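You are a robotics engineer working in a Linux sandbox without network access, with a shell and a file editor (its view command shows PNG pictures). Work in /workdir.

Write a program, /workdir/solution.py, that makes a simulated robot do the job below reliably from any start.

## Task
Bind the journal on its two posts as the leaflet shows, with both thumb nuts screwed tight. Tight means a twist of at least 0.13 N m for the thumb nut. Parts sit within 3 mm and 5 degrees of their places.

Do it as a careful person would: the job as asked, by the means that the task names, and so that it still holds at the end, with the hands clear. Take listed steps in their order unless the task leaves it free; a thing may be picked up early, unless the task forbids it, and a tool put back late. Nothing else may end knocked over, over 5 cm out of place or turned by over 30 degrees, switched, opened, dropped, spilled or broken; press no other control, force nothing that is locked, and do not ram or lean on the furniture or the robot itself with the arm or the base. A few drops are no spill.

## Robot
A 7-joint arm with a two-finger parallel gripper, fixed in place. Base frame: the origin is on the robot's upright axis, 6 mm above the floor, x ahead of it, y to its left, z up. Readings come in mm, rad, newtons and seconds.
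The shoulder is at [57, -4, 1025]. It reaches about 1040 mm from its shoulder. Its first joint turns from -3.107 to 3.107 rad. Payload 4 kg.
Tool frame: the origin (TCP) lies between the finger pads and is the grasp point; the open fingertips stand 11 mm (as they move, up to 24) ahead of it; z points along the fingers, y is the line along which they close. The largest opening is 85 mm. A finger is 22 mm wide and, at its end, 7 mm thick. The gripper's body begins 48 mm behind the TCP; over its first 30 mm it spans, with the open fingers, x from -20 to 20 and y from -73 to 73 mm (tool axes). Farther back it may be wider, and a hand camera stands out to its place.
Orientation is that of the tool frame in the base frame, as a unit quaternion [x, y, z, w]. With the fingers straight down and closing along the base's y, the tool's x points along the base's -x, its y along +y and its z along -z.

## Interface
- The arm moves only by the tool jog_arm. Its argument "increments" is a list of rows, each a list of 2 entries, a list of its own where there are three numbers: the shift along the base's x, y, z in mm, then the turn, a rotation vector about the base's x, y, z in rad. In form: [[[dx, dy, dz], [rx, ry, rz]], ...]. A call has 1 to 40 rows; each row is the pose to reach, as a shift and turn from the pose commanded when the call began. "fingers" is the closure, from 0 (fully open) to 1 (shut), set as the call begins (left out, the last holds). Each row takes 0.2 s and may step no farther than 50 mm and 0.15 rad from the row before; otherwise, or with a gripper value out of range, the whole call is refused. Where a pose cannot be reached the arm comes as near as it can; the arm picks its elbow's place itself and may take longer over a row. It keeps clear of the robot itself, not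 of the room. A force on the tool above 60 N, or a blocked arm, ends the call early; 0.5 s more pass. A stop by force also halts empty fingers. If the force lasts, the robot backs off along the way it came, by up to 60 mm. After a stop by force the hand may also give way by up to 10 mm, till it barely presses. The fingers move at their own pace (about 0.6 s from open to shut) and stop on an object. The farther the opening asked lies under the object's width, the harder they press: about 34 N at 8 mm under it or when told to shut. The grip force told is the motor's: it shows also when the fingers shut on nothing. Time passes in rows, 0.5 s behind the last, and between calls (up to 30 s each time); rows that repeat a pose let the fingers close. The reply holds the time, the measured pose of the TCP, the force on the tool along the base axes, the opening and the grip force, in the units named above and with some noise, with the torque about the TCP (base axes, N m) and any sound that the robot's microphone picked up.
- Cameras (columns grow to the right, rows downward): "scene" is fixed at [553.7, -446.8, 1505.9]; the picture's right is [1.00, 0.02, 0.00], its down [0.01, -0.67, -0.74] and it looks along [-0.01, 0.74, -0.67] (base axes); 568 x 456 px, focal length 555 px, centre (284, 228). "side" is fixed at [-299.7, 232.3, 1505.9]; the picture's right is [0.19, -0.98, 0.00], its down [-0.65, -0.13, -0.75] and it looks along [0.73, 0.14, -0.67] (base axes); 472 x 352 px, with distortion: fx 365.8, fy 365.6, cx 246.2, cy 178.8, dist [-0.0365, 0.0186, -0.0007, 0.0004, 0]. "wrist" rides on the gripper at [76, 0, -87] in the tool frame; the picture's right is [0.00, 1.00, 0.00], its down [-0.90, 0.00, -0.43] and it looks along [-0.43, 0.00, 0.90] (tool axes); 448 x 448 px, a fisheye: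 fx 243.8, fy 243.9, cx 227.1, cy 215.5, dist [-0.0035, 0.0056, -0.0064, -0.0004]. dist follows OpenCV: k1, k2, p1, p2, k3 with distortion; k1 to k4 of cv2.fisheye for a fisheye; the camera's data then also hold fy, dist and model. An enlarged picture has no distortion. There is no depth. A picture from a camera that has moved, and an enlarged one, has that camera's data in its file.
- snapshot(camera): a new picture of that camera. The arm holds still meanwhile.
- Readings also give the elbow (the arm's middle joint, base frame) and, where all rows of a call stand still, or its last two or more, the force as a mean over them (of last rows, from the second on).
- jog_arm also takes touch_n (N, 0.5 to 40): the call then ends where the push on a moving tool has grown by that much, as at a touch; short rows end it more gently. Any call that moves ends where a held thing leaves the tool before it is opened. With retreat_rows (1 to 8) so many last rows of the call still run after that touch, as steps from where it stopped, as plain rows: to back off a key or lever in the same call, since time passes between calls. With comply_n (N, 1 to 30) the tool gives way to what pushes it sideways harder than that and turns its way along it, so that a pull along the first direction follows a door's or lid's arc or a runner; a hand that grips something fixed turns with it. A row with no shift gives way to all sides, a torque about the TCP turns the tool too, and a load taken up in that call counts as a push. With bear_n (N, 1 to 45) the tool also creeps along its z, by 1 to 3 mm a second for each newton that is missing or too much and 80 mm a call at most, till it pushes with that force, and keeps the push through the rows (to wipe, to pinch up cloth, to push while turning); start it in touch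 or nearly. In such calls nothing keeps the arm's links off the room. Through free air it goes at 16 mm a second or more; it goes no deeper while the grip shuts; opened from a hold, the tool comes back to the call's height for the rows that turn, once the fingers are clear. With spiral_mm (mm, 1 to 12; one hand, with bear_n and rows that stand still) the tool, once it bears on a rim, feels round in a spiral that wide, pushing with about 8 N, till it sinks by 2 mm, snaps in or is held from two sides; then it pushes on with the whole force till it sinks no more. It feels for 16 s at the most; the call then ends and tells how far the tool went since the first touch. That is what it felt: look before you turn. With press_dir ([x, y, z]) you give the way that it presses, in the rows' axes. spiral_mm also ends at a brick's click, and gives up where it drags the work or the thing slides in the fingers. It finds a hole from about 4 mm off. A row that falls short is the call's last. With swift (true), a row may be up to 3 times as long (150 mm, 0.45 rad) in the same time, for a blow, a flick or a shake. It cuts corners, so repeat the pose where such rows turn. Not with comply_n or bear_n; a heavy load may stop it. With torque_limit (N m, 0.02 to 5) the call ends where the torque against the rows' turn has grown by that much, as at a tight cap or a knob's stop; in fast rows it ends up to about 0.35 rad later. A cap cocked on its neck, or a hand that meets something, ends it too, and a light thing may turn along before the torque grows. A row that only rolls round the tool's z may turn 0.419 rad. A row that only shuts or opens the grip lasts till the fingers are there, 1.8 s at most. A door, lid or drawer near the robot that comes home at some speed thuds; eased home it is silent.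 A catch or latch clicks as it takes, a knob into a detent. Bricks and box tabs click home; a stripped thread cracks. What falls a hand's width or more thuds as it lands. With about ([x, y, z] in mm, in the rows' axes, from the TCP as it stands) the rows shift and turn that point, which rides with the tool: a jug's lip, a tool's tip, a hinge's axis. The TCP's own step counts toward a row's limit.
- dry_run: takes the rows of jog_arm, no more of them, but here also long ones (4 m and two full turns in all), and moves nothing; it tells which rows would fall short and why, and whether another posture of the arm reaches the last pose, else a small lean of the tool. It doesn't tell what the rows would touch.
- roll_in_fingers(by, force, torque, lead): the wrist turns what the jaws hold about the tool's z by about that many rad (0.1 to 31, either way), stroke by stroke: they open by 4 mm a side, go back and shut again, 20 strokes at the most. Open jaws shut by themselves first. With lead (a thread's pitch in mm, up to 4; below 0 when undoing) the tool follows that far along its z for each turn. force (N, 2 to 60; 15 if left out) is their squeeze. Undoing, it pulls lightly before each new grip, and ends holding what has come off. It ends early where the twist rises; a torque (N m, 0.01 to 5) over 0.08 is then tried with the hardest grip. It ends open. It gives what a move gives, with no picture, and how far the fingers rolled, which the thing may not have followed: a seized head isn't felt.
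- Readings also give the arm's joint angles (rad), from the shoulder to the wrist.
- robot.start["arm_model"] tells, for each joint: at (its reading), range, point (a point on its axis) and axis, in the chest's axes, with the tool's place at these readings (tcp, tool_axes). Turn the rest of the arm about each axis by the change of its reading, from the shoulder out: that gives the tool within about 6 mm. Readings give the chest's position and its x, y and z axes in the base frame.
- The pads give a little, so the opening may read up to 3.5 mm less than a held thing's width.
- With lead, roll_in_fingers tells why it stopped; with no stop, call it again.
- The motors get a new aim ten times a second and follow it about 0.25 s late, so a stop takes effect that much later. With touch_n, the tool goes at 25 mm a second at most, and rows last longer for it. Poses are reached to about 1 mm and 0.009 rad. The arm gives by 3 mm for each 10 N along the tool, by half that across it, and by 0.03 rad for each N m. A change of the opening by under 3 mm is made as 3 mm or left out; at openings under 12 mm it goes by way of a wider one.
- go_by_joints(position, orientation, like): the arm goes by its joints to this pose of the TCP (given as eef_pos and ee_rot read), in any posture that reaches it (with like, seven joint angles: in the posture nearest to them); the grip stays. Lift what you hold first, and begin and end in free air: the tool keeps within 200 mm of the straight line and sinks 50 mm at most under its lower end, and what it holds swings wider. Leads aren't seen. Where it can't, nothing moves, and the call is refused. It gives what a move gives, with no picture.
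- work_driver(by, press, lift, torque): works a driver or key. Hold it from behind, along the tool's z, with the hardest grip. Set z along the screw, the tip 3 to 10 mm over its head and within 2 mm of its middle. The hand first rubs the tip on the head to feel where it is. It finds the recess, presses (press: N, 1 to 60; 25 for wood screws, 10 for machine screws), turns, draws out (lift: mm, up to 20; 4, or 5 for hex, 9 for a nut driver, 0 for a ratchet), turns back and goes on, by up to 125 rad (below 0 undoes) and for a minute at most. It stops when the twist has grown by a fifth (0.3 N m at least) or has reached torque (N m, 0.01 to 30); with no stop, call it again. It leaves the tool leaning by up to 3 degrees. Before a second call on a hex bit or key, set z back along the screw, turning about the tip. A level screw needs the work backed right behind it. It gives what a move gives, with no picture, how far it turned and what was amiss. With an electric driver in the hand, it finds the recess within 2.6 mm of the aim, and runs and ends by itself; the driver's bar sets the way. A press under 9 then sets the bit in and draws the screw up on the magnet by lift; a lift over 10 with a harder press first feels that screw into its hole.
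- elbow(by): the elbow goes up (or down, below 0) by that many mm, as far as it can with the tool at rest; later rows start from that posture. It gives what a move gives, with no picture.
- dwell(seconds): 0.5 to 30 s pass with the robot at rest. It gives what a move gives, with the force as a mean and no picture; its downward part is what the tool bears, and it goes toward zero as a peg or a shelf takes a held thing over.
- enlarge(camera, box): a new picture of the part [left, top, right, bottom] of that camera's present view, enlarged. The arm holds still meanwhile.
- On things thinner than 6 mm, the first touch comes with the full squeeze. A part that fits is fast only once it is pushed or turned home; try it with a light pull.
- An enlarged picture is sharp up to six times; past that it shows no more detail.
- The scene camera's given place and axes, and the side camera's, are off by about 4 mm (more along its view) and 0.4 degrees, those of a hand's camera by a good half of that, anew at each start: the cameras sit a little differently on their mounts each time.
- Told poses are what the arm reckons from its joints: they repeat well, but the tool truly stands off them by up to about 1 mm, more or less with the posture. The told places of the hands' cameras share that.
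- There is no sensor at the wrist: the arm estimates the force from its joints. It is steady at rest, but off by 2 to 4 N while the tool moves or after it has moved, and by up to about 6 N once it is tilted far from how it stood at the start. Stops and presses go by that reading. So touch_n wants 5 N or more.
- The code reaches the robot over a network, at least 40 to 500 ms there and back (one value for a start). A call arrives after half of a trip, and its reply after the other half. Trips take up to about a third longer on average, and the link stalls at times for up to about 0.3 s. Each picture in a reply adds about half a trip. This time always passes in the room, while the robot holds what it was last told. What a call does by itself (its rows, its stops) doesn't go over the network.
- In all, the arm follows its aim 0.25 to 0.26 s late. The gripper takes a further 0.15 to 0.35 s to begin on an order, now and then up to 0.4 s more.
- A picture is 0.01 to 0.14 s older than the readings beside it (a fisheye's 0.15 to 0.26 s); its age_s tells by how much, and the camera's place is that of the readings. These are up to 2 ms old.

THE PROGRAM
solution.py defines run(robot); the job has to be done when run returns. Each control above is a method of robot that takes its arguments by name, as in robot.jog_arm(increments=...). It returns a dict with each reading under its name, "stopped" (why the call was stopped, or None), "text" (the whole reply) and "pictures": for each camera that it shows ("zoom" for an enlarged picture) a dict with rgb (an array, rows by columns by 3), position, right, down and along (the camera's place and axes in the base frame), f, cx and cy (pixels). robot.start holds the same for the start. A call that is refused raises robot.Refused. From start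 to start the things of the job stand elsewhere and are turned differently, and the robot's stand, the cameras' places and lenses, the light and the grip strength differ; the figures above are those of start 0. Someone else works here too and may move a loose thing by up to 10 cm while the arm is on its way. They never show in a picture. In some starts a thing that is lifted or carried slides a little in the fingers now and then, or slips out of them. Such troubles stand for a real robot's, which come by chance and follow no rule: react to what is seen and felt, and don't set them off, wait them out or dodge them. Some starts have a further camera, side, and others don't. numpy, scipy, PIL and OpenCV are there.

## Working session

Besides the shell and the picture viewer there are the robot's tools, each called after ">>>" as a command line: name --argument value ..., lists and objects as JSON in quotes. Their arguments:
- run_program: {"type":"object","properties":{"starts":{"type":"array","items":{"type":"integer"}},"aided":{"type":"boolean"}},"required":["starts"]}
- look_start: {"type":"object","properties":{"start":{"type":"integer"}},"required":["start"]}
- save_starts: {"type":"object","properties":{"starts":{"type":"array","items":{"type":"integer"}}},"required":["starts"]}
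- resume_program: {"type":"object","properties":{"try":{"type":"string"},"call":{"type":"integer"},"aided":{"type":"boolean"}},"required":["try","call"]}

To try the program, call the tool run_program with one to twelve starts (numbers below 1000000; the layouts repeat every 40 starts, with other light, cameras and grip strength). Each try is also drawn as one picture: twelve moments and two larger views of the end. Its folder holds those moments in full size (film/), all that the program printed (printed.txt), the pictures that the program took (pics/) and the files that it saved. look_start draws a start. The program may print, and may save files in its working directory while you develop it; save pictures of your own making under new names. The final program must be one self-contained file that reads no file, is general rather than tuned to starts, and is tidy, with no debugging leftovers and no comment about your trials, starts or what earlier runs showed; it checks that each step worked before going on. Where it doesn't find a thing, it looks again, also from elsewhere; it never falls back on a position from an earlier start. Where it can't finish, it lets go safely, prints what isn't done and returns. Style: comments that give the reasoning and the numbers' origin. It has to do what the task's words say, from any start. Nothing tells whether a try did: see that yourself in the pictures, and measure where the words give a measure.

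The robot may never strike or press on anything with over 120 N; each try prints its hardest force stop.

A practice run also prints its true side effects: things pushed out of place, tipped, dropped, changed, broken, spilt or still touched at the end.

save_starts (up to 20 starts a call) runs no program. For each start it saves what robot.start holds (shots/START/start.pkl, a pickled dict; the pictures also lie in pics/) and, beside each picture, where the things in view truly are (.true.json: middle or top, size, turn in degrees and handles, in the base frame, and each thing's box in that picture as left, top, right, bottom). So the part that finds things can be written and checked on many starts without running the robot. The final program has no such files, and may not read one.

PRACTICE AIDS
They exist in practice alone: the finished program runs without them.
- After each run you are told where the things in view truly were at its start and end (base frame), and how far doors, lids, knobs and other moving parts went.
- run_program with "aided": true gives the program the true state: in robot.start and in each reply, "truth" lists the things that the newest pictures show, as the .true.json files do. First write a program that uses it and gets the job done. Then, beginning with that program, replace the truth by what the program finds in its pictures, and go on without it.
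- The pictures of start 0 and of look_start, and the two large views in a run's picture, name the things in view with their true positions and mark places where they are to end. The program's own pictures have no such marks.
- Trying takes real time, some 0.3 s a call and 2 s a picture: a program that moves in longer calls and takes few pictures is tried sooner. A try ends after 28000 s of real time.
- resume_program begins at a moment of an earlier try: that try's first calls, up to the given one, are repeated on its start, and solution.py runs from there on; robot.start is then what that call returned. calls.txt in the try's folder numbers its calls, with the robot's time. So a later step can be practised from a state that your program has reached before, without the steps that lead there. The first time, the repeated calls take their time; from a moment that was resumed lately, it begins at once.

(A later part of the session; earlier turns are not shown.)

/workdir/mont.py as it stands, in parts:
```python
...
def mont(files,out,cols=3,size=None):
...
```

```bash
mkdir -p /workdir/dev && cd /workdir && cat > dev/x0.py <<'E'
import numpy as np, cv2, time, os, pickle
from scipy.spatial.transform import Rotation as Rot
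def down(yaw): return Rot.from_euler('z',yaw,degrees=True)*Rot.from_quat([0,1,0,0])
class X:
    def __init__(s,robot):
        s.r=robot; s.st=dict(robot.start); s.log=[]; s.w=robot.start['pictures']['wrist']
    @property
    def p(s): return np.array(s.st['eef_pos'])
    @property
    def R(s): return Rot.from_quat(s.st['ee_rot'])
    def go(s,p,R=None,fingers=None,step=35,hold=2,**kw):
        d=np.array(p)-s.p; rv=(R*s.R.inv()).as_rotvec() if R is not None else np.zeros(3)
        n=int(max(1,np.ceil(np.linalg.norm(d)/step),np.ceil(np.linalg.norm(rv)/.12)))
        rows=[[list(d*k/n),list(rv*k/n)] for k in range(1,n+1)]; rows+=[rows[-1]]*hold
        if fingers is not None: kw['fingers']=fingers
        s.st=s.r.jog_arm(increments=rows,**kw)
        print('go',np.round(p,1),'err',np.round(s.p-p,1),'' if R is None else np.round((s.R*R.inv()).as_rotvec(),4),'q',s.st['joint angles'],'F',s.st['contact_force'],'op',s.st['opening'],s.st['stopped'],[l for l in s.st['text'].split('\n') if 'reach' in l])
    def zoom(s,P,rad,tag=''):
        Rm=s.R.as_matrix(); C=Rm@np.array([[0,1,0],[-.9026,0,-.4305],[-.4305,0,.9026]]).T; c=s.p+Rm@[75.7,0,-87.3]
        v=C.T@(np.array(P)-c); th=np.arctan2(np.hypot(v[0],v[1]),v[2]); u=np.array([227.1,215.5])+243.8*th*v[:2]/np.hypot(v[0],v[1])
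        h=max(37,243.8*rad/np.linalg.norm(v))
        return s.box([u[0]-h,u[1]-h,u[0]+h,u[1]+h],tag)
    def box(s,b,tag='',cam='wrist'):
        z=s.r.enlarge(camera=cam,box=[int(round(max(0,x))) if cam!='wrist' else int(np.clip(round(x),0,448)) for x in b])['pictures']['zoom']
        s.log.append(dict(z,tag=tag,st={k:v for k,v in s.st.items() if k!='pictures'})); return z
    def snap(s,cam='wrist',tag=''):
        z=s.r.snapshot(camera=cam)['pictures'][cam]
        s.log.append(dict(z,tag=tag,st={k:v for k,v in s.st.items() if k!='pictures'})); return z
    def save(s): pickle.dump(s.log,open('log.pkl','wb'))
E
cat > solution.py <<'E'
from dev.x0 import *
def run(robot):
    x=X(robot)
    x.go([450,200,1084],down(-50))
    x.st=robot.elbow(by=200); print(x.st['text'])
    J=np.array([500,345,755.])
    def cam_at(c,R): return np.array(c)-R.apply([75.7,0,-87.3])
    for yaw in (-50,-110,-170,-230,-290):
        R=down(yaw); x.go(J+[0,0,130],R); x.zoom(J,85,'jig')
    for yaw,off in ((-230,[0,0,200]),(-140,[0,0,200]),(-50,[0,0,200]),(-50,[50,-50,190]),(-50,[-20,30,190]),(-50,[-60,-40,200])):
        R=down(yaw); x.go(cam_at(J+off,R),R); x.zoom(J,85,'jig')
        for P in ([452,340,830],[515,402,830]): x.zoom(P,15,'post')
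    for ax,a in (([1,0,0],25),([1,0,0],-25),([0,1,0],20),([0,1,0],-25)):
        R=down(-50)*Rot.from_rotvec(np.radians(a)*np.array(ax)); x.go(J-R.apply([20,0,140]),R); x.zoom(J,85,'jig')
    R=down(-50); x.go(J+[0,0,140],R)
    for k in range(4): x.go(J+[0,0,140],R)
    for f in (0,.3,.5,.7,.8,.9,1):
        x.go(x.p,None,fingers=f,hold=5); w=int(112-f*60); x.box([227-w,280-w,227+w,280+w],'fingers')
    x.go(x.p,None,fingers=0,hold=5)
    x.snap('scene'); x.box([200,20,340,180],'hand','scene')
    for name,P in (('yellow',[443,510,755]),('blue',[345,595,755]),('brown',[157,499,755]),('green',[324,352,755]),('pink',[698,87,755]),('teal',[853,231,755])):
        P=np.array(P,float); az=np.degrees(np.arctan2(P[1],P[0]-60))
        R=down(-110 if name not in('brown',) else -70)
        for off in ([0,0,220],[-70,0,210],[0,-70,210]):
            x.go(cam_at(P+off,R),R); x.zoom(P,80,name)
    x.save()
E
```

```text
(no output)
```

>>> run_program --starts '[0]'

```text
start 0: the program crashed; ended at 0 s after 0 calls; force stops 0; side effects: none; picture: runs/005_start0/film.png
truly, at the start (base frame, mm): teal journal page middle [853.0, 231.0, 759.0], turned -144.0 degrees; spacer bead middle [419.0, 275.0, 757.0], turned 178.0 degrees; spacer bead middle [417.0, 185.0, 743.0], turned -164.0 degrees; brown journal page middle [157.0, 499.0, 759.0], turned -70.0 degrees; spacer bead middle [483.0, 214.0, 757.0], turned -166.0 degrees; spacer bead middle [654.0, 256.0, 757.0], turned 48.0 degrees; yellow journal page middle [443.0, 510.0, 759.0], turned -39.0 degrees; spacer bead middle [616.0, 131.0, 757.0], turned -8.0 degrees; spacer bead middle [640.0, 169.0, 757.0], turned 19.0 degrees; pink journal page middle [698.0, 87.0, 759.0], turned -44.0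 degrees; spacer bead middle [565.0, 429.0, 757.0], turned -34.0 degrees; spacer bead middle [402.0, 226.0, 743.0], turned -41.0 degrees; blue journal page middle [345.0, 595.0, 759.0], turned -40.0 degrees; spacer bead middle [686.0, 193.0, 757.0], turned 94.0 degrees; spacer bead middle [670.0, 352.0, 757.0], turned 139.0 degrees; front cover middle [324.0, 352.0, 758.0], turned -151.0 degrees
truly, at the end (base frame, mm): teal journal page middle [853.0, 231.0, 759.0], turned -144.0 degrees; spacer bead middle [419.0, 275.0, 757.0], turned 178.0 degrees; spacer bead middle [417.0, 185.0, 743.0], turned -164.0 degrees; brown journal page middle [157.0, 499.0, 759.0], turned -70.0 degrees; spacer bead middle [483.0, 214.0, 757.0], turned -166.0 degrees; spacer bead middle [654.0, 256.0, 757.0], turned 48.0 degrees; yellow journal page middle [443.0, 510.0, 759.0], turned -39.0 degrees; spacer bead middle [616.0, 131.0, 757.0], turned -8.0 degrees; spacer bead middle [640.0, 169.0, 757.0], turned 19.0 degrees; pink journal page middle [698.0, 87.0, 759.0], turned -44.0 degrees; spacer bead middle [565.0, 429.0, 757.0], turned -34.0 degrees; spacer bead middle [402.0, 226.0, 743.0], turned -41.0 degrees; blue journal page middle [345.0, 595.0, 759.0], turned -40.0 degrees; spacer bead middle [686.0, 193.0, 757.0], turned 94.0 degrees; spacer bead middle [670.0, 352.0, 757.0], turned 139.0 degrees; front cover middle [324.0, 352.0, 758.0], turned -151.0 degrees
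Traceback (most recent call last):
  File "solution.py", line 1, in <module>
    from dev.x0 import *
ModuleNotFoundError: No module named 'dev'
```

```bash
cd /workdir && tail -n +2 solution.py > dev/e1.py && cat dev/x0.py dev/e1.py > solution.py
```

```text
(no output)
```

>>> run_program --starts '[0]'

```text
start 0: the program crashed; ended at 38 s after 27 calls; force stops 0; side effects: none; picture: runs/006_start0/film.png
truly, at the start (base frame, mm): teal journal page middle [853.0, 231.0, 759.0], turned -144.0 degrees; spacer bead middle [419.0, 275.0, 757.0], turned 178.0 degrees; spacer bead middle [417.0, 185.0, 743.0], turned -164.0 degrees; brown journal page middle [157.0, 499.0, 759.0], turned -70.0 degrees; spacer bead middle [483.0, 214.0, 757.0], turned -166.0 degrees; spacer bead middle [654.0, 256.0, 757.0], turned 48.0 degrees; yellow journal page middle [443.0, 510.0, 759.0], turned -39.0 degrees; spacer bead middle [616.0, 131.0, 757.0], turned -8.0 degrees; spacer bead middle [640.0, 169.0, 757.0], turned 19.0 degrees; pink journal page middle [698.0, 87.0, 759.0], turned -44.0 degrees; spacer bead middle [565.0, 429.0, 757.0], turned -34.0 degrees; spacer bead middle [402.0, 226.0, 743.0], turned -41.0 degrees; blue journal page middle [345.0, 595.0, 759.0], turned -40.0 degrees; spacer bead middle [686.0, 193.0, 757.0], turned 94.0 degrees; spacer bead middle [670.0, 352.0, 757.0], turned 139.0 degrees; front cover middle [324.0, 352.0, 758.0], turned -151.0 degrees
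truly, at the end (base frame, mm): teal journal page middle [853.0, 231.0, 759.0], turned -144.0 degrees; spacer bead middle [419.0, 275.0, 757.0], turned 178.0 degrees; spacer bead middle [417.0, 185.0, 743.0], turned -164.0 degrees; brown journal page middle [157.0, 499.0, 759.0], turned -70.0 degrees; spacer bead middle [483.0, 214.0, 757.0], turned -166.0 degrees; spacer bead middle [654.0, 256.0, 757.0], turned 48.0 degrees; yellow journal page middle [443.0, 510.0, 759.0], turned -39.0 degrees; spacer bead middle [616.0, 131.0, 757.0], turned -8.0 degrees; spacer bead middle [640.0, 169.0, 757.0], turned 19.0 degrees; pink journal page middle [698.0, 87.0, 759.0], turned -44.0 degrees; spacer bead middle [565.0, 429.0, 757.0], turned -34.0 degrees; spacer bead middle [402.0, 226.0, 743.0], turned -41.0 degrees; blue journal page middle [345.0, 595.0, 759.0], turned -40.0 degrees; spacer bead middle [686.0, 193.0, 757.0], turned 94.0 degrees; spacer bead middle [670.0, 352.0, 757.0], turned 139.0 degrees; front cover middle [324.0, 352.0, 758.0], turned -151.0 degrees
. 885.] err [ 0.2 -0.4 -0.4] [-0.0018  0.0008  0.0009] q [0.398, 0.792, -0.508, 1.306, 0.389, 1.143, 1.33] F [-1.4, -0.8, -1.2] op 85.2 None []
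go [500. 345. 885.] err [-0.1  0.4  0.3] [0.0016 0.0011 0.0009] q [0.529, 0.745, -0.25, 1.314, 0.187, 1.103, 0.424] F [0.3, -1.2, -0.6] op 85.2 None []
go [500. 345. 885.] err [-0.2 -0.5 -0.3] [-0.0018 -0.0022 -0.0023] q [0.672, 0.726, 0.016, 1.325, -0.009, 1.089, -0.483] F [-1.5, -2.5, -1.3] op 85.2 None []
go [500. 345. 885.] err [ 0.5 -0.1  0.3] [0.0035 0.0028 0.0017] q [0.806, 0.733, 0.272, 1.326, -0.209, 1.11, -1.379] F [-0.1, -2.7, -0.8] op 85.2 None []
go [500. 345. 885.] err [-0.1  0.5  0.2] [0.0016 0.0011 0.0009] q [0.946, 0.764, 0.532, 1.335, -0.398, 1.147, -2.292] F [-0.1, -0.9, -2.2] op 85.2 None []
go [451.3 403.  867.7] err [-0.1 -0.1 -0.2] [-0.0018  0.0008 -0.0028] q [0.956, 0.761, 0.291, 1.337, -0.223, 1.077, -1.511] F [-0.8, -3.5, -2.9] op 85.2 None []
go [442.  296.3 867.7] err [-0.2 -0.1 -0.2] [ 0.0007 -0.0019 -0.0002] q [0.574, 0.604, -0.131, 1.642, 0.096, 0.899, -0.042] F [-0.1, -2.0, -0.8] op 85.2 None []
go [548.7 287.  867.7] err [ 0.  -0.4 -0.6] [-0.0008 -0.0018 -0.0054] q [0.262, 0.831, -0.522, 1.297, 0.422, 1.122, 1.438] F [-2.1, -2.1, -1.9] op 85.2 None []
go [598.7 237.  857.7] err [-0.2  0.6  0.7] [0.0007 0.0063 0.0035] q [0.166, 0.894, -0.52, 1.196, 0.431, 1.166, 1.58] F [-1.7, -1.5, -2.2] op 85.2 None []
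Traceback (most recent call last):
  File "solution.py", line 40, in run
    for P in ([452,340,830],[515,402,830]): x.zoom(P,15,'post')
                                            ~~~~~~^^^^^^^^^^^^^
  File "solution.py", line 22, in zoom
    return s.box([u[0]-h,u[1]-h,u[0]+h,u[1]+h],tag)
           ~~~~~^^^^^^^^^^^^^^^^^^^^^^^^^^^^^^^^^^^
  File "solution.py", line 24, in box
    z=s.r.enlarge(camera=cam,box=[int(round(max(0,x))) if cam!='wrist' else int(np.clip(round(x),0,448)) for x in b])['pictures']['zoom']
      ~~~~~~~~~~~^^^^^^^^^^^^^^^^^^^^^^^^^^^^^^^^^^^^^^^^^^^^^^^^^^^^^^^^^^^^^^^^^^^^^^^^^^^^^^^^^^^^^^^^^^^^^^^^^^^^
Refused: the box must be [left, top, right, bottom]
```

```bash
cd /workdir && sed -i 's/        h=max(37,243.8\*rad\/np.linalg.norm(v))/        h=max(37,243.8*rad\/np.linalg.norm(v)); u=np.clip(u,h,448-h)/' dev/x0.py && cat dev/x0.py dev/e1.py > solution.py; head -16 runs/006_start0/printed.txt | cut -c1-200
```

```text
go [ 450  200 1084] err [0.1 0.6 0.1] [ 0.0008  0.0018 -0.001 ] q [-0.134, 0.461, -0.984, 1.347, 0.379, 1.531, 1.454] F [-0.3, -2.9, 0.5] op 85.2 None []
time_s: 4.4
eef_pos: [450.0, 200.6, 1084.4]
ee_rot: [0.422, 0.907, 0.0, 0.0]
contact_force: [-0.6, -2.6, -2.1]
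moment: [0.32, -0.05, -0.12]
opening: 85.2
gripper_force: 0.1
joint angles: [0.066, 0.363, -0.607, 1.354, 0.204, 1.485, 1.611]
elbow: [205.8, 3.1, 1419.0]
out of reach, approached as far as the arm can: row 1
chest position: [0.0, 0.1, 1024.8]
chest axes: [[1.0, 0.0, 0.0], [0.0, 1.0, 0.0], [0.0, 0.0, 1.0]]
go [500. 345. 885.] err [ 0.2 -0.4 -0.4] [-0.0018  0.0008  0.0009] q [0.398, 0.792, -0.508, 1.306, 0.389, 1.143, 1.33] F [-1.4, -0.8, -1.2] op 85.2 None []
go [500. 345. 885.] err [-0.1  0.4  0.3] [0.0016 0.0011 0.0009] q [0.529, 0.745, -0.25, 1.314, 0.187, 1.103, 0.424] F [0.3, -1.2, -0.6] op 85.2 None []
go [500. 345. 885.] err [-0.2 -0.5 -0.3] [-0.0018 -0.0022 -0.0023] q [0.672, 0.726, 0.016, 1.325, -0.009, 1.089, -0.483] F [-1.5, -2.5, -1.3] op 85.2 None []
```

>>> run_program --starts '[0]'

```text
start 0: the program ran to its end; ended at 129 s after 102 calls; force stops 0; side effects: none; picture: runs/007_start0/film.png
truly, at the start (base frame, mm): teal journal page middle [853.0, 231.0, 759.0], turned -144.0 degrees; spacer bead middle [419.0, 275.0, 757.0], turned 178.0 degrees; spacer bead middle [417.0, 185.0, 743.0], turned -164.0 degrees; brown journal page middle [157.0, 499.0, 759.0], turned -70.0 degrees; spacer bead middle [483.0, 214.0, 757.0], turned -166.0 degrees; spacer bead middle [654.0, 256.0, 757.0], turned 48.0 degrees; yellow journal page middle [443.0, 510.0, 759.0], turned -39.0 degrees; spacer bead middle [616.0, 131.0, 757.0], turned -8.0 degrees; spacer bead middle [640.0, 169.0, 757.0], turned 19.0 degrees; pink journal page middle [698.0, 87.0, 759.0], turned -44.0 degrees; spacer bead middle [565.0, 429.0, 757.0], turned -34.0 degrees; spacer bead middle [402.0, 226.0, 743.0], turned -41.0 degrees; blue journal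 page middle [345.0, 595.0, 759.0], turned -40.0 degrees; spacer bead middle [686.0, 193.0, 757.0], turned 94.0 degrees; spacer bead middle [670.0, 352.0, 757.0], turned 139.0 degrees; front cover middle [324.0, 352.0, 758.0], turned -151.0 degrees
truly, at the end (base frame, mm): teal journal page middle [853.0, 231.0, 759.0], turned -144.0 degrees; spacer bead middle [419.0, 275.0, 757.0], turned 178.0 degrees; spacer bead middle [417.0, 185.0, 743.0], turned -164.0 degrees; brown journal page middle [157.0, 499.0, 759.0], turned -70.0 degrees; spacer bead middle [483.0, 214.0, 757.0], turned -166.0 degrees; spacer bead middle [654.0, 256.0, 757.0], turned 48.0 degrees; yellow journal page middle [443.0, 510.0, 759.0], turned -39.0 degrees; spacer bead middle [616.0, 131.0, 757.0], turned -8.0 degrees; spacer bead middle [640.0, 169.0, 757.0], turned 19.0 degrees; pink journal page middle [698.0, 87.0, 759.0], turned -44.0 degrees; spacer bead middle [565.0, 429.0, 757.0], turned -34.0 degrees; spacer bead middle [402.0, 226.0, 743.0], turned -41.0 degrees; blue journal page middle [345.0, 595.0, 759.0], turned -40.0 degrees; spacer bead middle [686.0, 193.0, 757.0], turned 94.0 degrees; spacer bead middle [670.0, 352.0, 757.0], turned 139.0 degrees; front cover middle [324.0, 352.0, 758.0], turned -151.0 degrees
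9 877.7] err [ 0.4 -0.1  0.4] [ 0.      0.     -0.0019] q [0.915, 0.817, -0.595, 1.321, 0.464, 1.143, -0.335] F [-1.7, -2.2, -0.6] op 85.2 None []
go [319.1 453.9 877.7] err [-0.6 -0.3 -0.3] [ 0.      0.     -0.0019] q [0.696, 0.754, -0.628, 1.466, 0.475, 1.075, -0.202] F [-2.7, -1.9, -2.2] op 85.2 None []
go [182.9 427.9 887.7] err [-0.1  0.1  0.2] [ 0.0044 -0.0007  0.0019] q [0.757, 0.651, -0.827, 1.735, 0.557, 1.004, 0.127] F [-1.7, -1.5, -1.1] op 85.2 None []
go [112.9 427.9 877.7] err [ 0.3  0.1 -0.3] [ 0.0044 -0.0007  0.0008] q [0.901, 0.644, -0.831, 1.796, 0.574, 0.958, -0.054] F [1.1, -1.3, -1.2] op 85.2 None []
go [182.9 357.9 877.7] err [-0.1  0.   0.2] [-0.0056 -0.001   0.0019] q [0.627, 0.557, -0.873, 1.957, 0.55, 0.888, 0.133] F [-2.1, -3.9, -1.0] op 85.2 None []
go [298.1 280.9 887.7] err [ 0.1  0.7 -0.2] [-0.0018  0.0061  0.0037] q [0.337, 0.459, -0.71, 1.977, 0.389, 0.848, -0.033] F [-1.0, -0.5, -2.1] op 85.2 None []
go [228.1 280.9 877.7] err [ 0.1 -0.7  0. ] [ 0.0072  0.0002 -0.0036] q [0.447, 0.396, -0.742, 2.128, 0.389, 0.747, -0.222] F [-0.1, -1.9, 1.5] op 85.2 None []
go [298.1 210.9 877.7] err [-0.  -0.4 -0.2] [-0.0028  0.0005 -0.0036] q [0.143, 0.38, -0.737, 2.145, 0.379, 0.745, 0.089] F [-2.1, -1.1, -0.8] op 85.2 None []
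go [672.1  15.9 887.7] err [-0.5 -0.1 -0.3] [-0.0021 -0.0039  0.0053] q [-0.227, 0.925, -0.599, 1.054, 0.489, 1.288, 0.92] F [-2.8, -0.7, -1.6] op 85.2 None []
go [602.1  15.9 877.7] err [0.7 0.7 0.9] [-0.0005 -0.0028 -0.0019] q [-0.311, 0.796, -0.635, 1.384, 0.49, 1.119, 0.826] F [-2.2, -0.5, -0.3] op 85.2 None []
go [672.1 -54.1 877.7] err [-0.6 -0.1 -1.2] [ 0.0016  0.0011 -0.0019] q [-0.344, 0.946, -0.607, 1.052, 0.503, 1.278, 1.021] F [-1.6, -2.3, -1.4] op 85.2 None []
go [827.1 159.9 887.7] err [-56.8 -76.6  -3.8] [ 0.0011 -0.0016 -0.0019] q [0.103, 1.325, -0.52, 0.061, 0.511, 1.763, 1.087] F [-0.8, -3.4, -0.5] op 85.2 None ['out of reach, approached as far as the arm can: row 6 (row 6: joint 4 at its end (1 is at the shoulder); short by 30.0 mm and 0.0 rad)']
go [757.1 159.9 877.7] err [-0.  -0.6 -0.1] [ 0.0011 -0.0016 -0.0019] q [0.195, 1.306, -0.51, 0.134, 0.496, 1.717, 0.958] F [-3.0, -4.1, -1.3] op 85.2 None []
go [827.1  89.9 877.7] err [-64.1  60.9  -0.5] [ 0.0034 -0.0049  0.0009] q [0.206, 1.349, -0.503, 0.019, 0.497, 1.768, 1.005] F [-2.0, -1.3, -1.2] op 85.2 None ['out of reach, approached as far as the arm can: row 1 (row 1: joint 4 at its end (1 is at the shoulder); short by 23.0 mm and 0.0 rad)']
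```

```bash
cd /workdir && cat > /tmp/a.py <<'E'
import pickle, mont
L=pickle.load(open('runs/007_start0/log.pkl','rb'))
print([(i,l['tag']) for i,l in enumerate(L)])
g=lambda t:[l['rgb'][...,::-1].copy() for l in L if l['tag']==t]
mont.mont(g('jig')[5:9]+g('post')[:8],'/tmp/m1.png',4)
mont.mont(g('fingers')[::2]+g('hand')+[g(t)[0] for t in ('yellow','blue','brown','green','pink')]+[g('teal')[1]],'/tmp/m2.png',4,(448,448))
E
python3 /tmp/a.py; sed -n 29,46p runs/007_start0/printed.txt | cut -c1-190
```

```text
[(0, 'jig'), (1, 'jig'), (2, 'jig'), (3, 'jig'), (4, 'jig'), (5, 'jig'), (6, 'post'), (7, 'post'), (8, 'jig'), (9, 'post'), (10, 'post'), (11, 'jig'), (12, 'post'), (13, 'post'), (14, 'jig'), (15, 'post'), (16, 'post'), (17, 'jig'), (18, 'post'), (19, 'post'), (20, 'jig'), (21, 'post'), (22, 'post'), (23, 'jig'), (24, 'jig'), (25, 'jig'), (26, 'jig'), (27, 'fingers'), (28, 'fingers'), (29, 'fingers'), (30, 'fingers'), (31, 'fingers'), (32, 'fingers'), (33, 'fingers'), (34, ''), (35, 'hand'), (36, 'yellow'), (37, 'yellow'), (38, 'yellow'), (39, 'blue'), (40, 'blue'), (41, 'blue'), (42, 'brown'), (43, 'brown'), (44, 'brown'), (45, 'green'), (46, 'green'), (47, 'green'), (48, 'pink'), (49, 'pink'), (50, 'pink'), (51, 'teal'), (52, 'teal'), (53, 'teal')]
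go [500. 345. 895.] err [ 0.1 -1.1  0.5] [-0.0016 -0.0081 -0.001 ] q [0.241, 0.883, -0.878, 1.293, 0.679, 1.264, 1.136] F [-2.0, -2.6, -1.5] op 85.2 None []
go [500. 345. 895.] err [-0.2  1.1 -0.6] [-0.0018  0.0008 -0.001 ] q [0.248, 0.89, -0.878, 1.281, 0.675, 1.272, 1.14] F [-2.2, -1.7, -1.0] op 85.2 None []
go [500. 345. 895.] err [-0.2 -0.1  0.2] [-0.0018  0.0008 -0.001 ] q [0.244, 0.888, -0.878, 1.281, 0.674, 1.272, 1.141] F [-2.2, -0.9, -1.4] op 85.2 None []
go [500. 345. 895.] err [ 0.3 -0.6  0. ] [0.0035 0.0028 0.0053] q [0.237, 0.888, -0.881, 1.286, 0.674, 1.267, 1.148] F [-1.3, -2.2, -1.9] op 85.2 None []
go [500. 345. 895.] err [ 0.3  0.4 -0.1] [ 0.0035  0.0028 -0.0036] q [0.241, 0.89, -0.88, 1.283, 0.672, 1.267, 1.141] F [-1.9, -3.1, -0.9] op 85.2 None []
go [500.3 345.4 894.9] err [0. 0. 0.]  q [0.241, 0.888, -0.88, 1.283, 0.672, 1.267, 1.141] F [-2.1, -3.1, -1.0] op 85.2 None []
go [500.3 345.4 894.9] err [ 0.  -0.1  0. ]  q [0.241, 0.888, -0.88, 1.283, 0.672, 1.267, 1.141] F [-1.9, -3.0, -0.7] op 59.2 None []
go [500.3 345.3 894.9] err [0. 0. 0.]  q [0.241, 0.888, -0.88, 1.283, 0.672, 1.267, 1.141] F [-1.9, -3.0, -1.0] op 42.4 None []
go [500.3 345.3 894.9] err [0. 0. 0.]  q [0.241, 0.888, -0.88, 1.283, 0.672, 1.267, 1.141] F [-2.0, -3.0, -1.0] op 25.2 None []
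go [500.3 345.3 894.9] err [0. 0. 0.]  q [0.241, 0.888, -0.88, 1.283, 0.672, 1.267, 1.141] F [-1.9, -2.9, -1.0] op 17.2 None []
go [500.3 345.3 894.9] err [0. 0. 0.]  q [0.241, 0.888, -0.88, 1.283, 0.672, 1.267, 1.141] F [-2.0, -3.1, -1.0] op 8.4 None []
go [500.3 345.3 894.9] err [0. 0. 0.]  q [0.241, 0.888, -0.88, 1.283, 0.672, 1.267, 1.141] F [-1.8, -3.0, -1.0] op 0.0 None []
go [500.3 345.3 894.9] err [0.1 0.2 0. ]  q [0.241, 0.888, -0.88, 1.283, 0.672, 1.267, 1.141] F [-2.2, -3.1, -0.9] op 85.2 None []
go [417.1 438.9 887.7] err [-0.9 -0.5  0.4] [-0.0051  0.0038  0.0037] q [0.576, 0.833, -0.627, 1.265, 0.483, 1.199, 0.005] F [0.5, -3.6, -0.7] op 85.2 None []
go [347.1 438.9 877.7] err [-0.1 -0.2 -0.2] [ 0.0023 -0.0033  0.0009] q [0.637, 0.756, -0.623, 1.463, 0.475, 1.072, -0.136] F [0.3, -0.8, -2.2] op 85.2 None []
go [417.1 368.9 877.7] err [-0.1  0.2 -0.1] [-0.0016 -0.0011  0.0009] q [0.44, 0.738, -0.627, 1.499, 0.471, 1.061, 0.045] F [-1.9, -2.8, -0.6] op 85.2 None []
go [319.1 523.9 887.7] err [0.4 0.3 0. ] [-0.0011  0.0016 -0.0036] q [0.827, 0.867, -0.602, 1.182, 0.475, 1.229, -0.199] F [-0.2, -2.8, -1.8] op 85.2 None []
go [249.1 523.9 877.7] err [ 0.4 -0.1  0.4] [ 0.      0.     -0.0019] q [0.915, 0.817, -0.595, 1.321, 0.464, 1.143, -0.335] F [-1.7, -2.2, -0.6] op 85.2 None []
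```

View /tmp/m1.png

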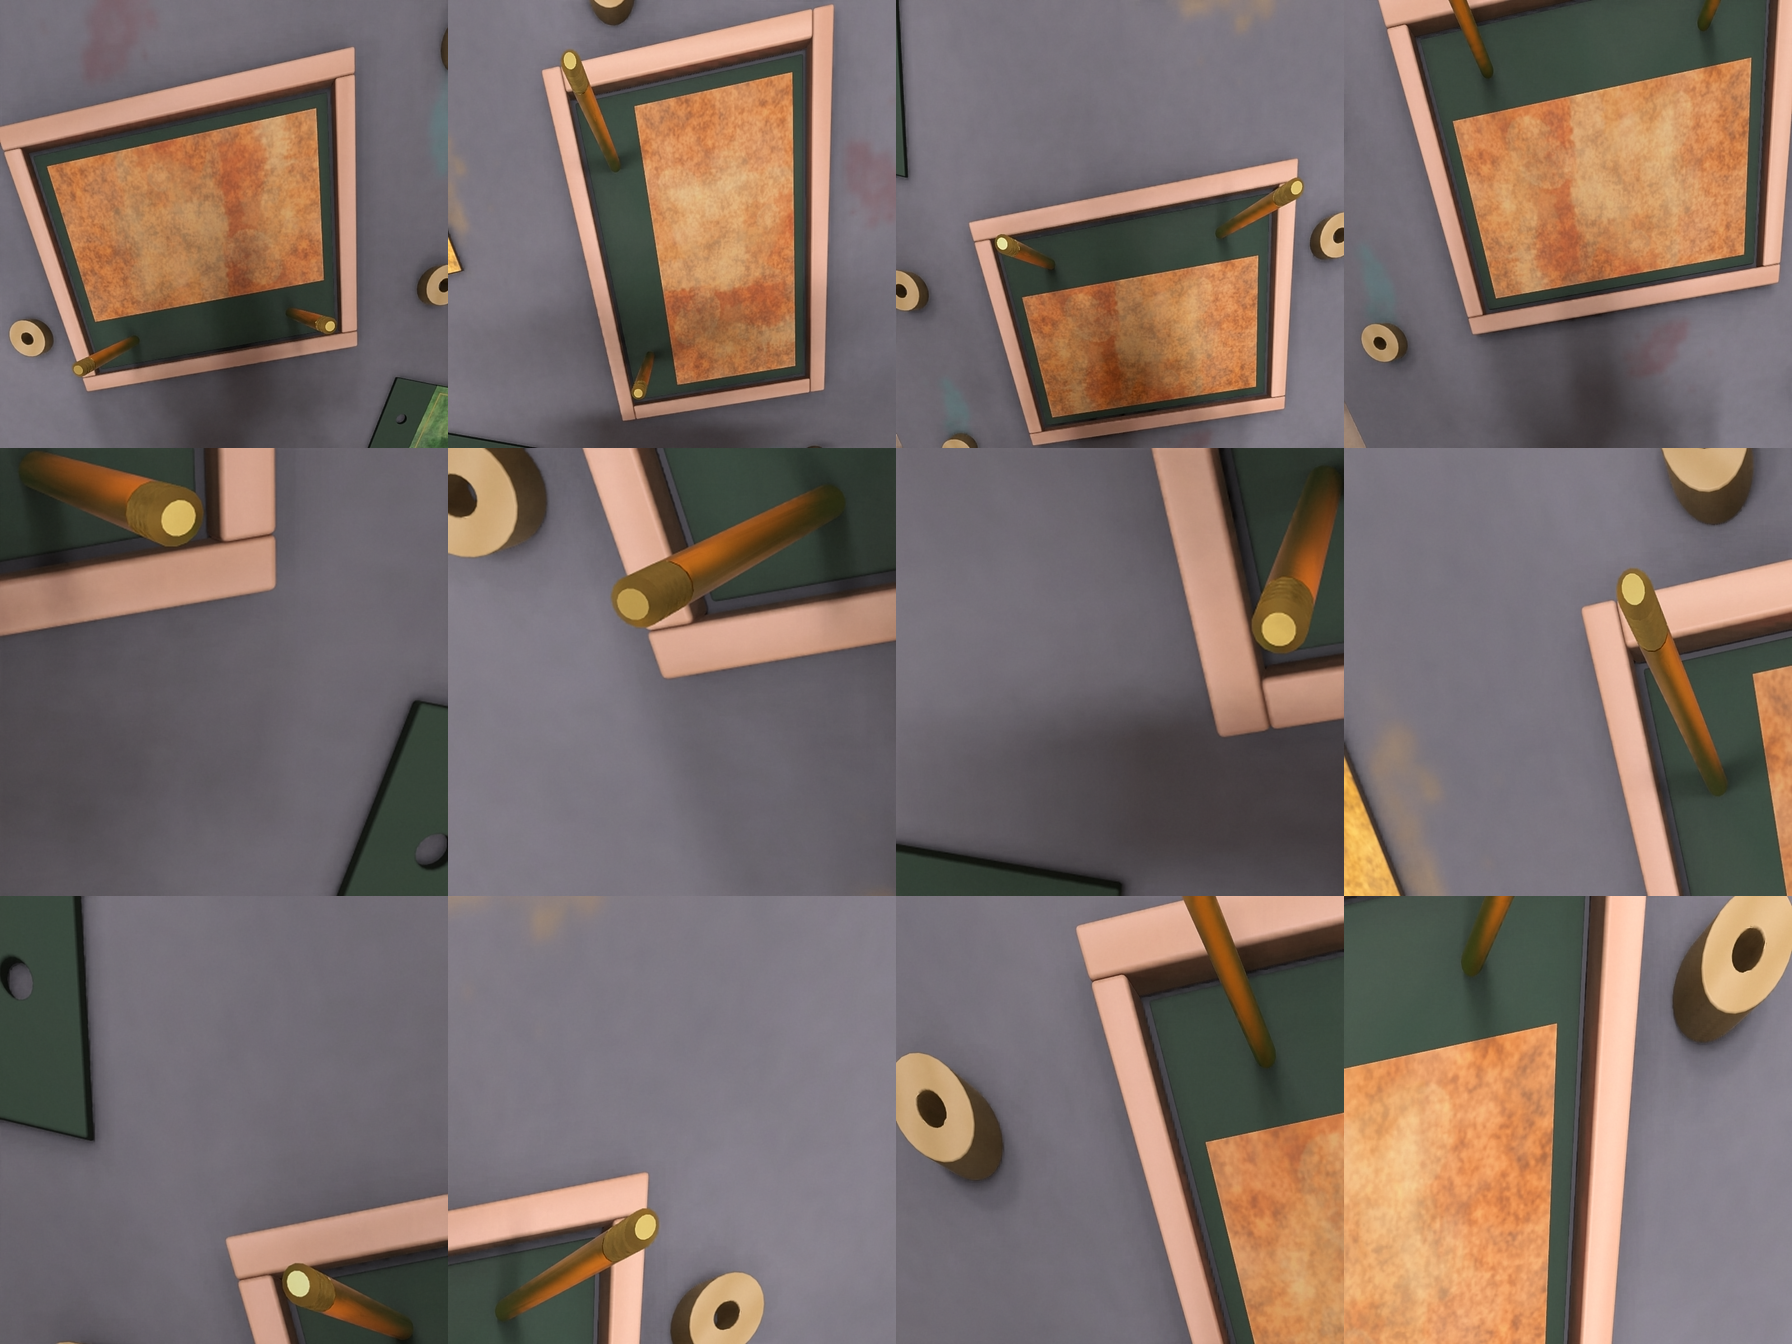

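View /tmp/m2.png

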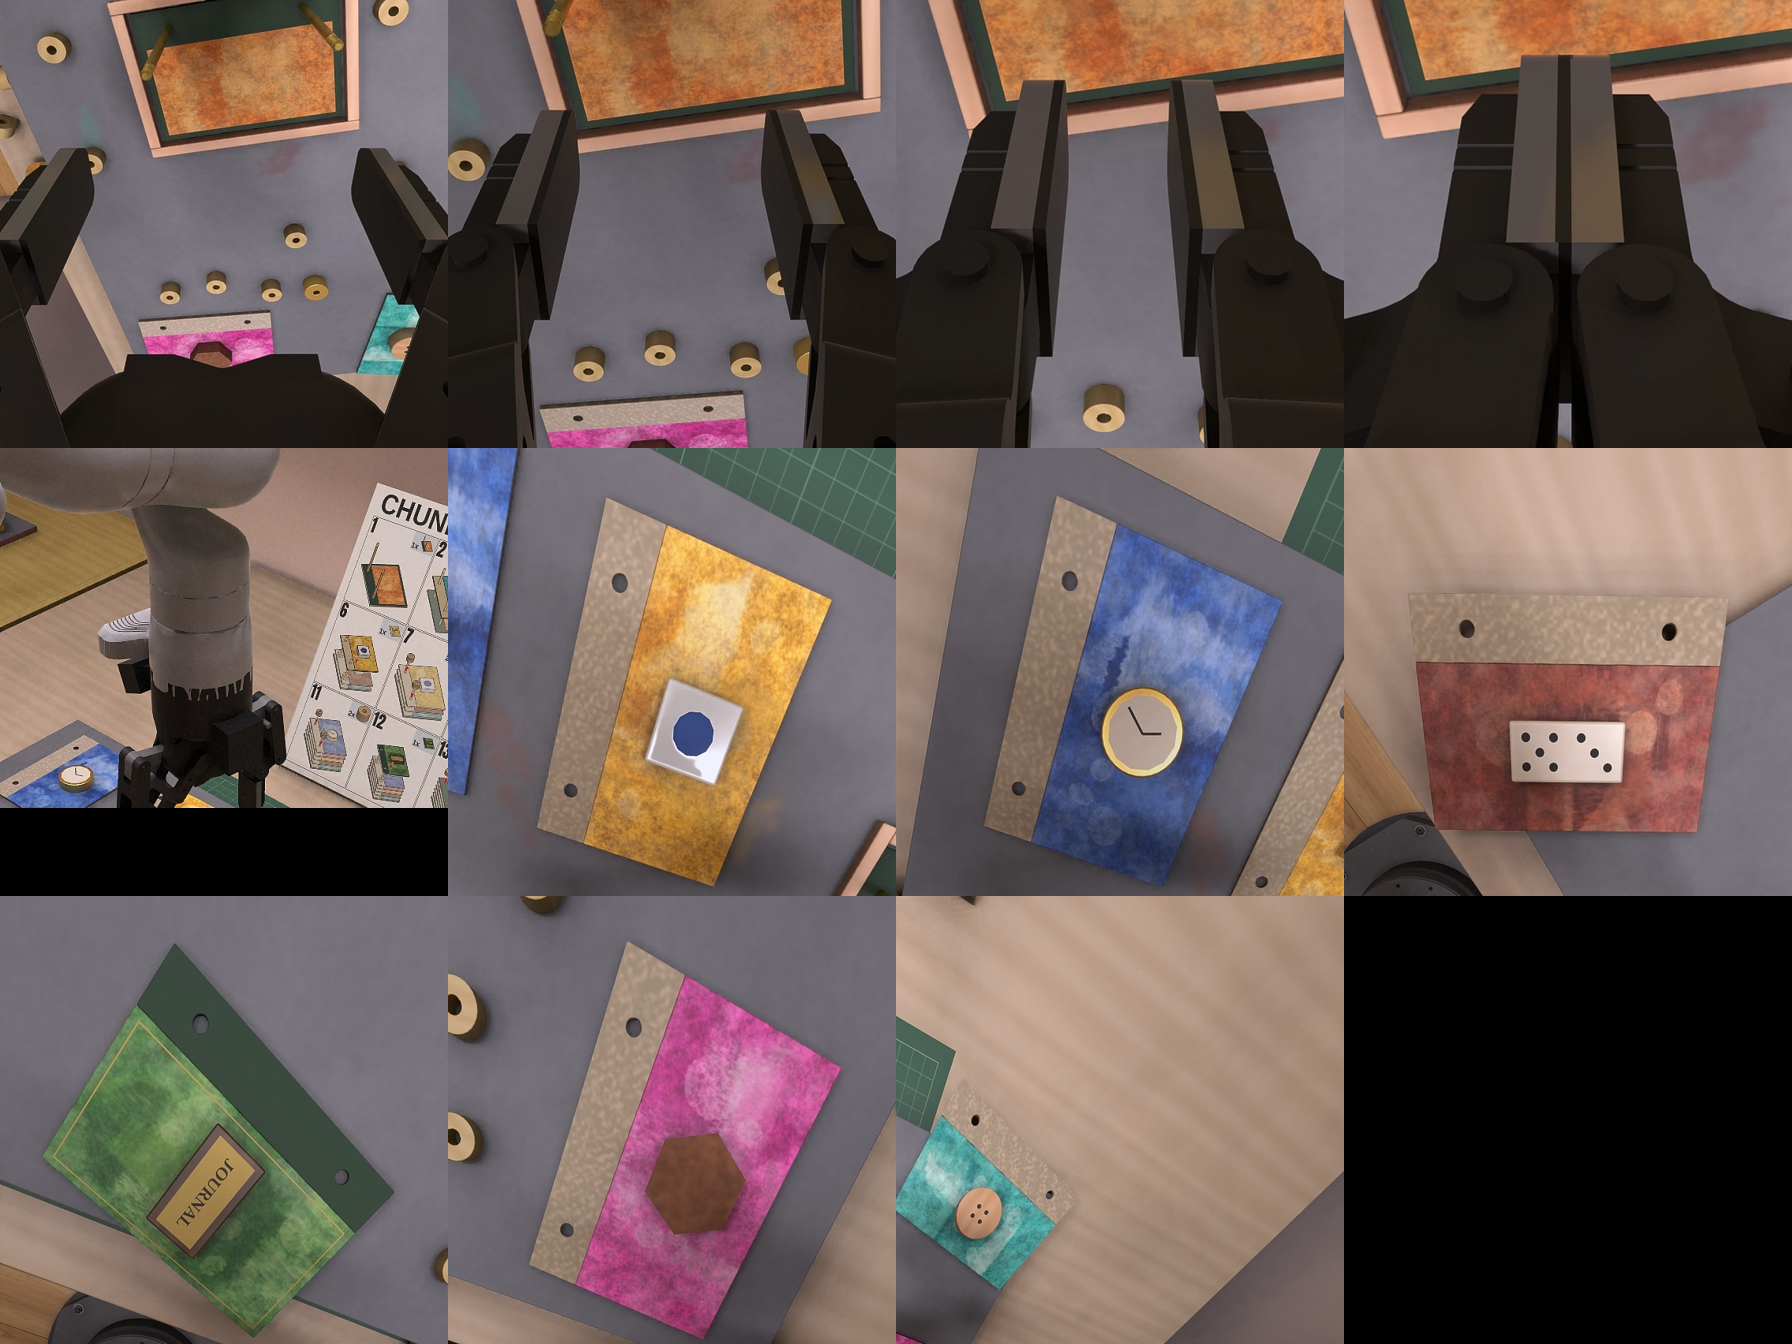

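```bash
cd /workdir && cat > dev/e2.py <<'E'
def run(robot):
    x=X(robot)
    R=down(-50); P=np.array([500,345,900.])
    r=robot.go_by_joints(position=list(P),orientation=list(R.as_quat()),like=[0.66,0.72,0,1.32,0,1.1,1.6]); x.st=r; print(r['text'])
    cmd=P.copy(); 
    def step(d,n=1,hold=2,rv=(0,0,0),**kw):
        nonlocal cmd
        d=np.array(d,float); rv=np.array(rv,float)
        rows=[[list(d*k/n),list(rv*k/n)] for k in range(1,n+1)]; rows+=[rows[-1]]*hold
        x.st=robot.jog_arm(increments=rows,**kw); cmd=cmd+d
        print('d',d,n,hold,'err',np.round(x.p-cmd,1),np.round((x.R*R.inv()).as_rotvec(),3),x.st['joint angles'],x.st['contact_force'],x.st['time_s'])
    step([0,0,0])
    for k in range(8): step([0.2,0,0])
    for k in range(8): step([-0.2,0,0])
    for k in range(4): step([0,0,0.02])
    for k in range(8): step([0,0,-2],2)
    for k in range(3): step([0,0,0],1,8)
    for k in range(4): step([0,0,4],4,0)
    for k in range(4): step([0,0,-4],4,10)
    for k in range(4): step([0,0,4],4,2,touch_n=8)
    for k in range(6): step([0,20*(-1)**k,0],2)
    for k in range(8): step([0,0,0],1,2,rv=(0,0,.003*(1 if k<4 else -1)))
E
cat dev/x0.py dev/e2.py > solution.py
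```

```text
(no output)
```

>>> run_program --starts '[0]'

```text
start 0: the program ran to its end; ended at 101 s after 59 calls; force stops 0; side effects: none; picture: runs/008_start0/film.png
truly, at the start (base frame, mm): teal journal page middle [853.0, 231.0, 759.0], turned -144.0 degrees; spacer bead middle [419.0, 275.0, 757.0], turned 178.0 degrees; spacer bead middle [417.0, 185.0, 743.0], turned -164.0 degrees; brown journal page middle [157.0, 499.0, 759.0], turned -70.0 degrees; spacer bead middle [483.0, 214.0, 757.0], turned -166.0 degrees; spacer bead middle [654.0, 256.0, 757.0], turned 48.0 degrees; yellow journal page middle [443.0, 510.0, 759.0], turned -39.0 degrees; spacer bead middle [616.0, 131.0, 757.0], turned -8.0 degrees; spacer bead middle [640.0, 169.0, 757.0], turned 19.0 degrees; pink journal page middle [698.0, 87.0, 759.0], turned -44.0 degrees; spacer bead middle [565.0, 429.0, 757.0], turned -34.0 degrees; spacer bead middle [402.0, 226.0, 743.0], turned -41.0 degrees; blue journal page middle [345.0, 595.0, 759.0], turned -40.0 degrees; spacer bead middle [686.0, 193.0, 757.0], turned 94.0 degrees; spacer bead middle [670.0, 352.0, 757.0], turned 139.0 degrees; front cover middle [324.0, 352.0, 758.0], turned -151.0 degrees
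truly, at the end (base frame, mm): teal journal page middle [853.0, 231.0, 759.0], turned -144.0 degrees; spacer bead middle [419.0, 275.0, 757.0], turned 178.0 degrees; spacer bead middle [417.0, 185.0, 743.0], turned -164.0 degrees; brown journal page middle [157.0, 499.0, 759.0], turned -70.0 degrees; spacer bead middle [483.0, 214.0, 757.0], turned -166.0 degrees; spacer bead middle [654.0, 256.0, 757.0], turned 48.0 degrees; yellow journal page middle [443.0, 510.0, 759.0], turned -39.0 degrees; spacer bead middle [616.0, 131.0, 757.0], turned -8.0 degrees; spacer bead middle [640.0, 169.0, 757.0], turned 19.0 degrees; pink journal page middle [698.0, 87.0, 759.0], turned -44.0 degrees; spacer bead middle [565.0, 429.0, 757.0], turned -34.0 degrees; spacer bead middle [402.0, 226.0, 743.0], turned -41.0 degrees; blue journal page middle [345.0, 595.0, 759.0], turned -40.0 degrees; spacer bead middle [686.0, 193.0, 757.0], turned 94.0 degrees; spacer bead middle [670.0, 352.0, 757.0], turned 139.0 degrees; front cover middle [324.0, 352.0, 758.0], turned -151.0 degrees
.002] [0.656, 0.733, -0.012, 1.314, 0.01, 1.1, 1.6] [0.7, -2.2, -0.4] 73.4
d [0. 0. 4.] 4 2 err [ 0.2 -0.1 -0.3] [-0.004  0.002  0.002] [0.656, 0.728, -0.012, 1.311, 0.01, 1.107, 1.599] [-0.5, -2.0, -1.8] 75.4
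d [0. 0. 4.] 4 2 err [-0.2 -0.2  0.3] [-0.004  0.002  0.002] [0.656, 0.721, -0.014, 1.307, 0.012, 1.117, 1.599] [-0.9, -1.2, -2.6] 77.3
d [0. 0. 4.] 4 2 err [ 0.   0.  -0.4] [-0.004  0.002  0.002] [0.656, 0.719, -0.014, 1.302, 0.012, 1.126, 1.599] [-1.6, -2.1, -3.1] 79.3
d [0. 0. 4.] 4 2 err [-0.1  0.   0. ] [-0.004  0.002  0.002] [0.654, 0.714, -0.014, 1.295, 0.012, 1.136, 1.599] [-4.3, -1.5, -2.4] 81.2
d [ 0. 20.  0.] 2 2 err [-0.1  0.3  0.1] [-0.004  0.002  0.002] [0.682, 0.744, -0.017, 1.237, 0.014, 1.166, 1.569] [-1.9, -2.8, -0.8] 82.7
d [  0. -20.   0.] 2 2 err [-0.6  0.6  0.3] [-0.004  0.002  0.002] [0.668, 0.714, 0.005, 1.295, -0.002, 1.136, 1.607] [-0.4, -0.4, -2.6] 84.3
d [ 0. 20.  0.] 2 2 err [-0.4 -0.4  0.3] [-0.004  0.002  0.002] [0.693, 0.74, 0.003, 1.241, 0.0, 1.164, 1.581] [-2.3, -2.9, -1.5] 85.9
d [  0. -20.   0.] 2 2 err [-0.5  0.  -0.2] [-0.004  0.002  0.002] [0.663, 0.714, -0.002, 1.297, 0.002, 1.136, 1.606] [0.1, -1.8, 0.2] 87.4
d [ 0. 20.  0.] 2 2 err [0.1 0.2 0.2] [-0.004  0.002  0.002] [0.689, 0.744, -0.003, 1.237, 0.003, 1.166, 1.576] [-0.5, -5.0, -0.9] 89.0
d [  0. -20.   0.] 2 2 err [0.4 0.3 0.2] [-0.004  0.002  0.002] [0.66, 0.714, -0.009, 1.293, 0.007, 1.138, 1.602] [-2.0, -0.5, -2.0] 90.5
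d [0. 0. 0.] 1 2 err [0.4 0.4 0.1] [-0.004  0.002  0.002] [0.66, 0.716, -0.009, 1.293, 0.007, 1.138, 1.602] [-2.1, -0.3, -1.9] 91.8
d [0. 0. 0.] 1 2 err [0.4 0.3 0.1] [-0.004  0.002  0.002] [0.66, 0.714, -0.009, 1.293, 0.007, 1.138, 1.602] [-2.0, -0.5, -1.8] 93.2
d [0. 0. 0.] 1 2 err [0.4 0.3 0.1] [-0.004  0.002  0.011] [0.658, 0.716, -0.01, 1.293, 0.009, 1.138, 1.609] [-2.3, 0.6, -2.9] 94.5
d [0. 0. 0.] 1 2 err [0.4 0.4 0.1] [-0.004  0.002  0.011] [0.658, 0.716, -0.01, 1.293, 0.009, 1.138, 1.609] [-2.4, 0.5, -2.9] 95.9
d [0. 0. 0.] 1 2 err [0.4 0.4 0.1] [-0.004  0.002  0.011] [0.658, 0.716, -0.01, 1.293, 0.009, 1.138, 1.609] [-2.5, 0.5, -3.0] 97.2
d [0. 0. 0.] 1 2 err [0.4 0.4 0.1] [-0.004  0.002  0.011] [0.658, 0.716, -0.01, 1.293, 0.009, 1.138, 1.609] [-2.6, 0.4, -3.1] 98.6
d [0. 0. 0.] 1 2 err [0.4 0.4 0.1] [-0.004  0.002  0.002] [0.66, 0.714, -0.009, 1.293, 0.007, 1.138, 1.602] [-1.1, 0.3, -3.8] 100.0
d [0. 0. 0.] 1 2 err [0.4 0.3 0.1] [-0.004  0.002  0.002] [0.66, 0.716, -0.009, 1.293, 0.007, 1.138, 1.602] [-1.1, 0.3, -3.8] 101.3
```

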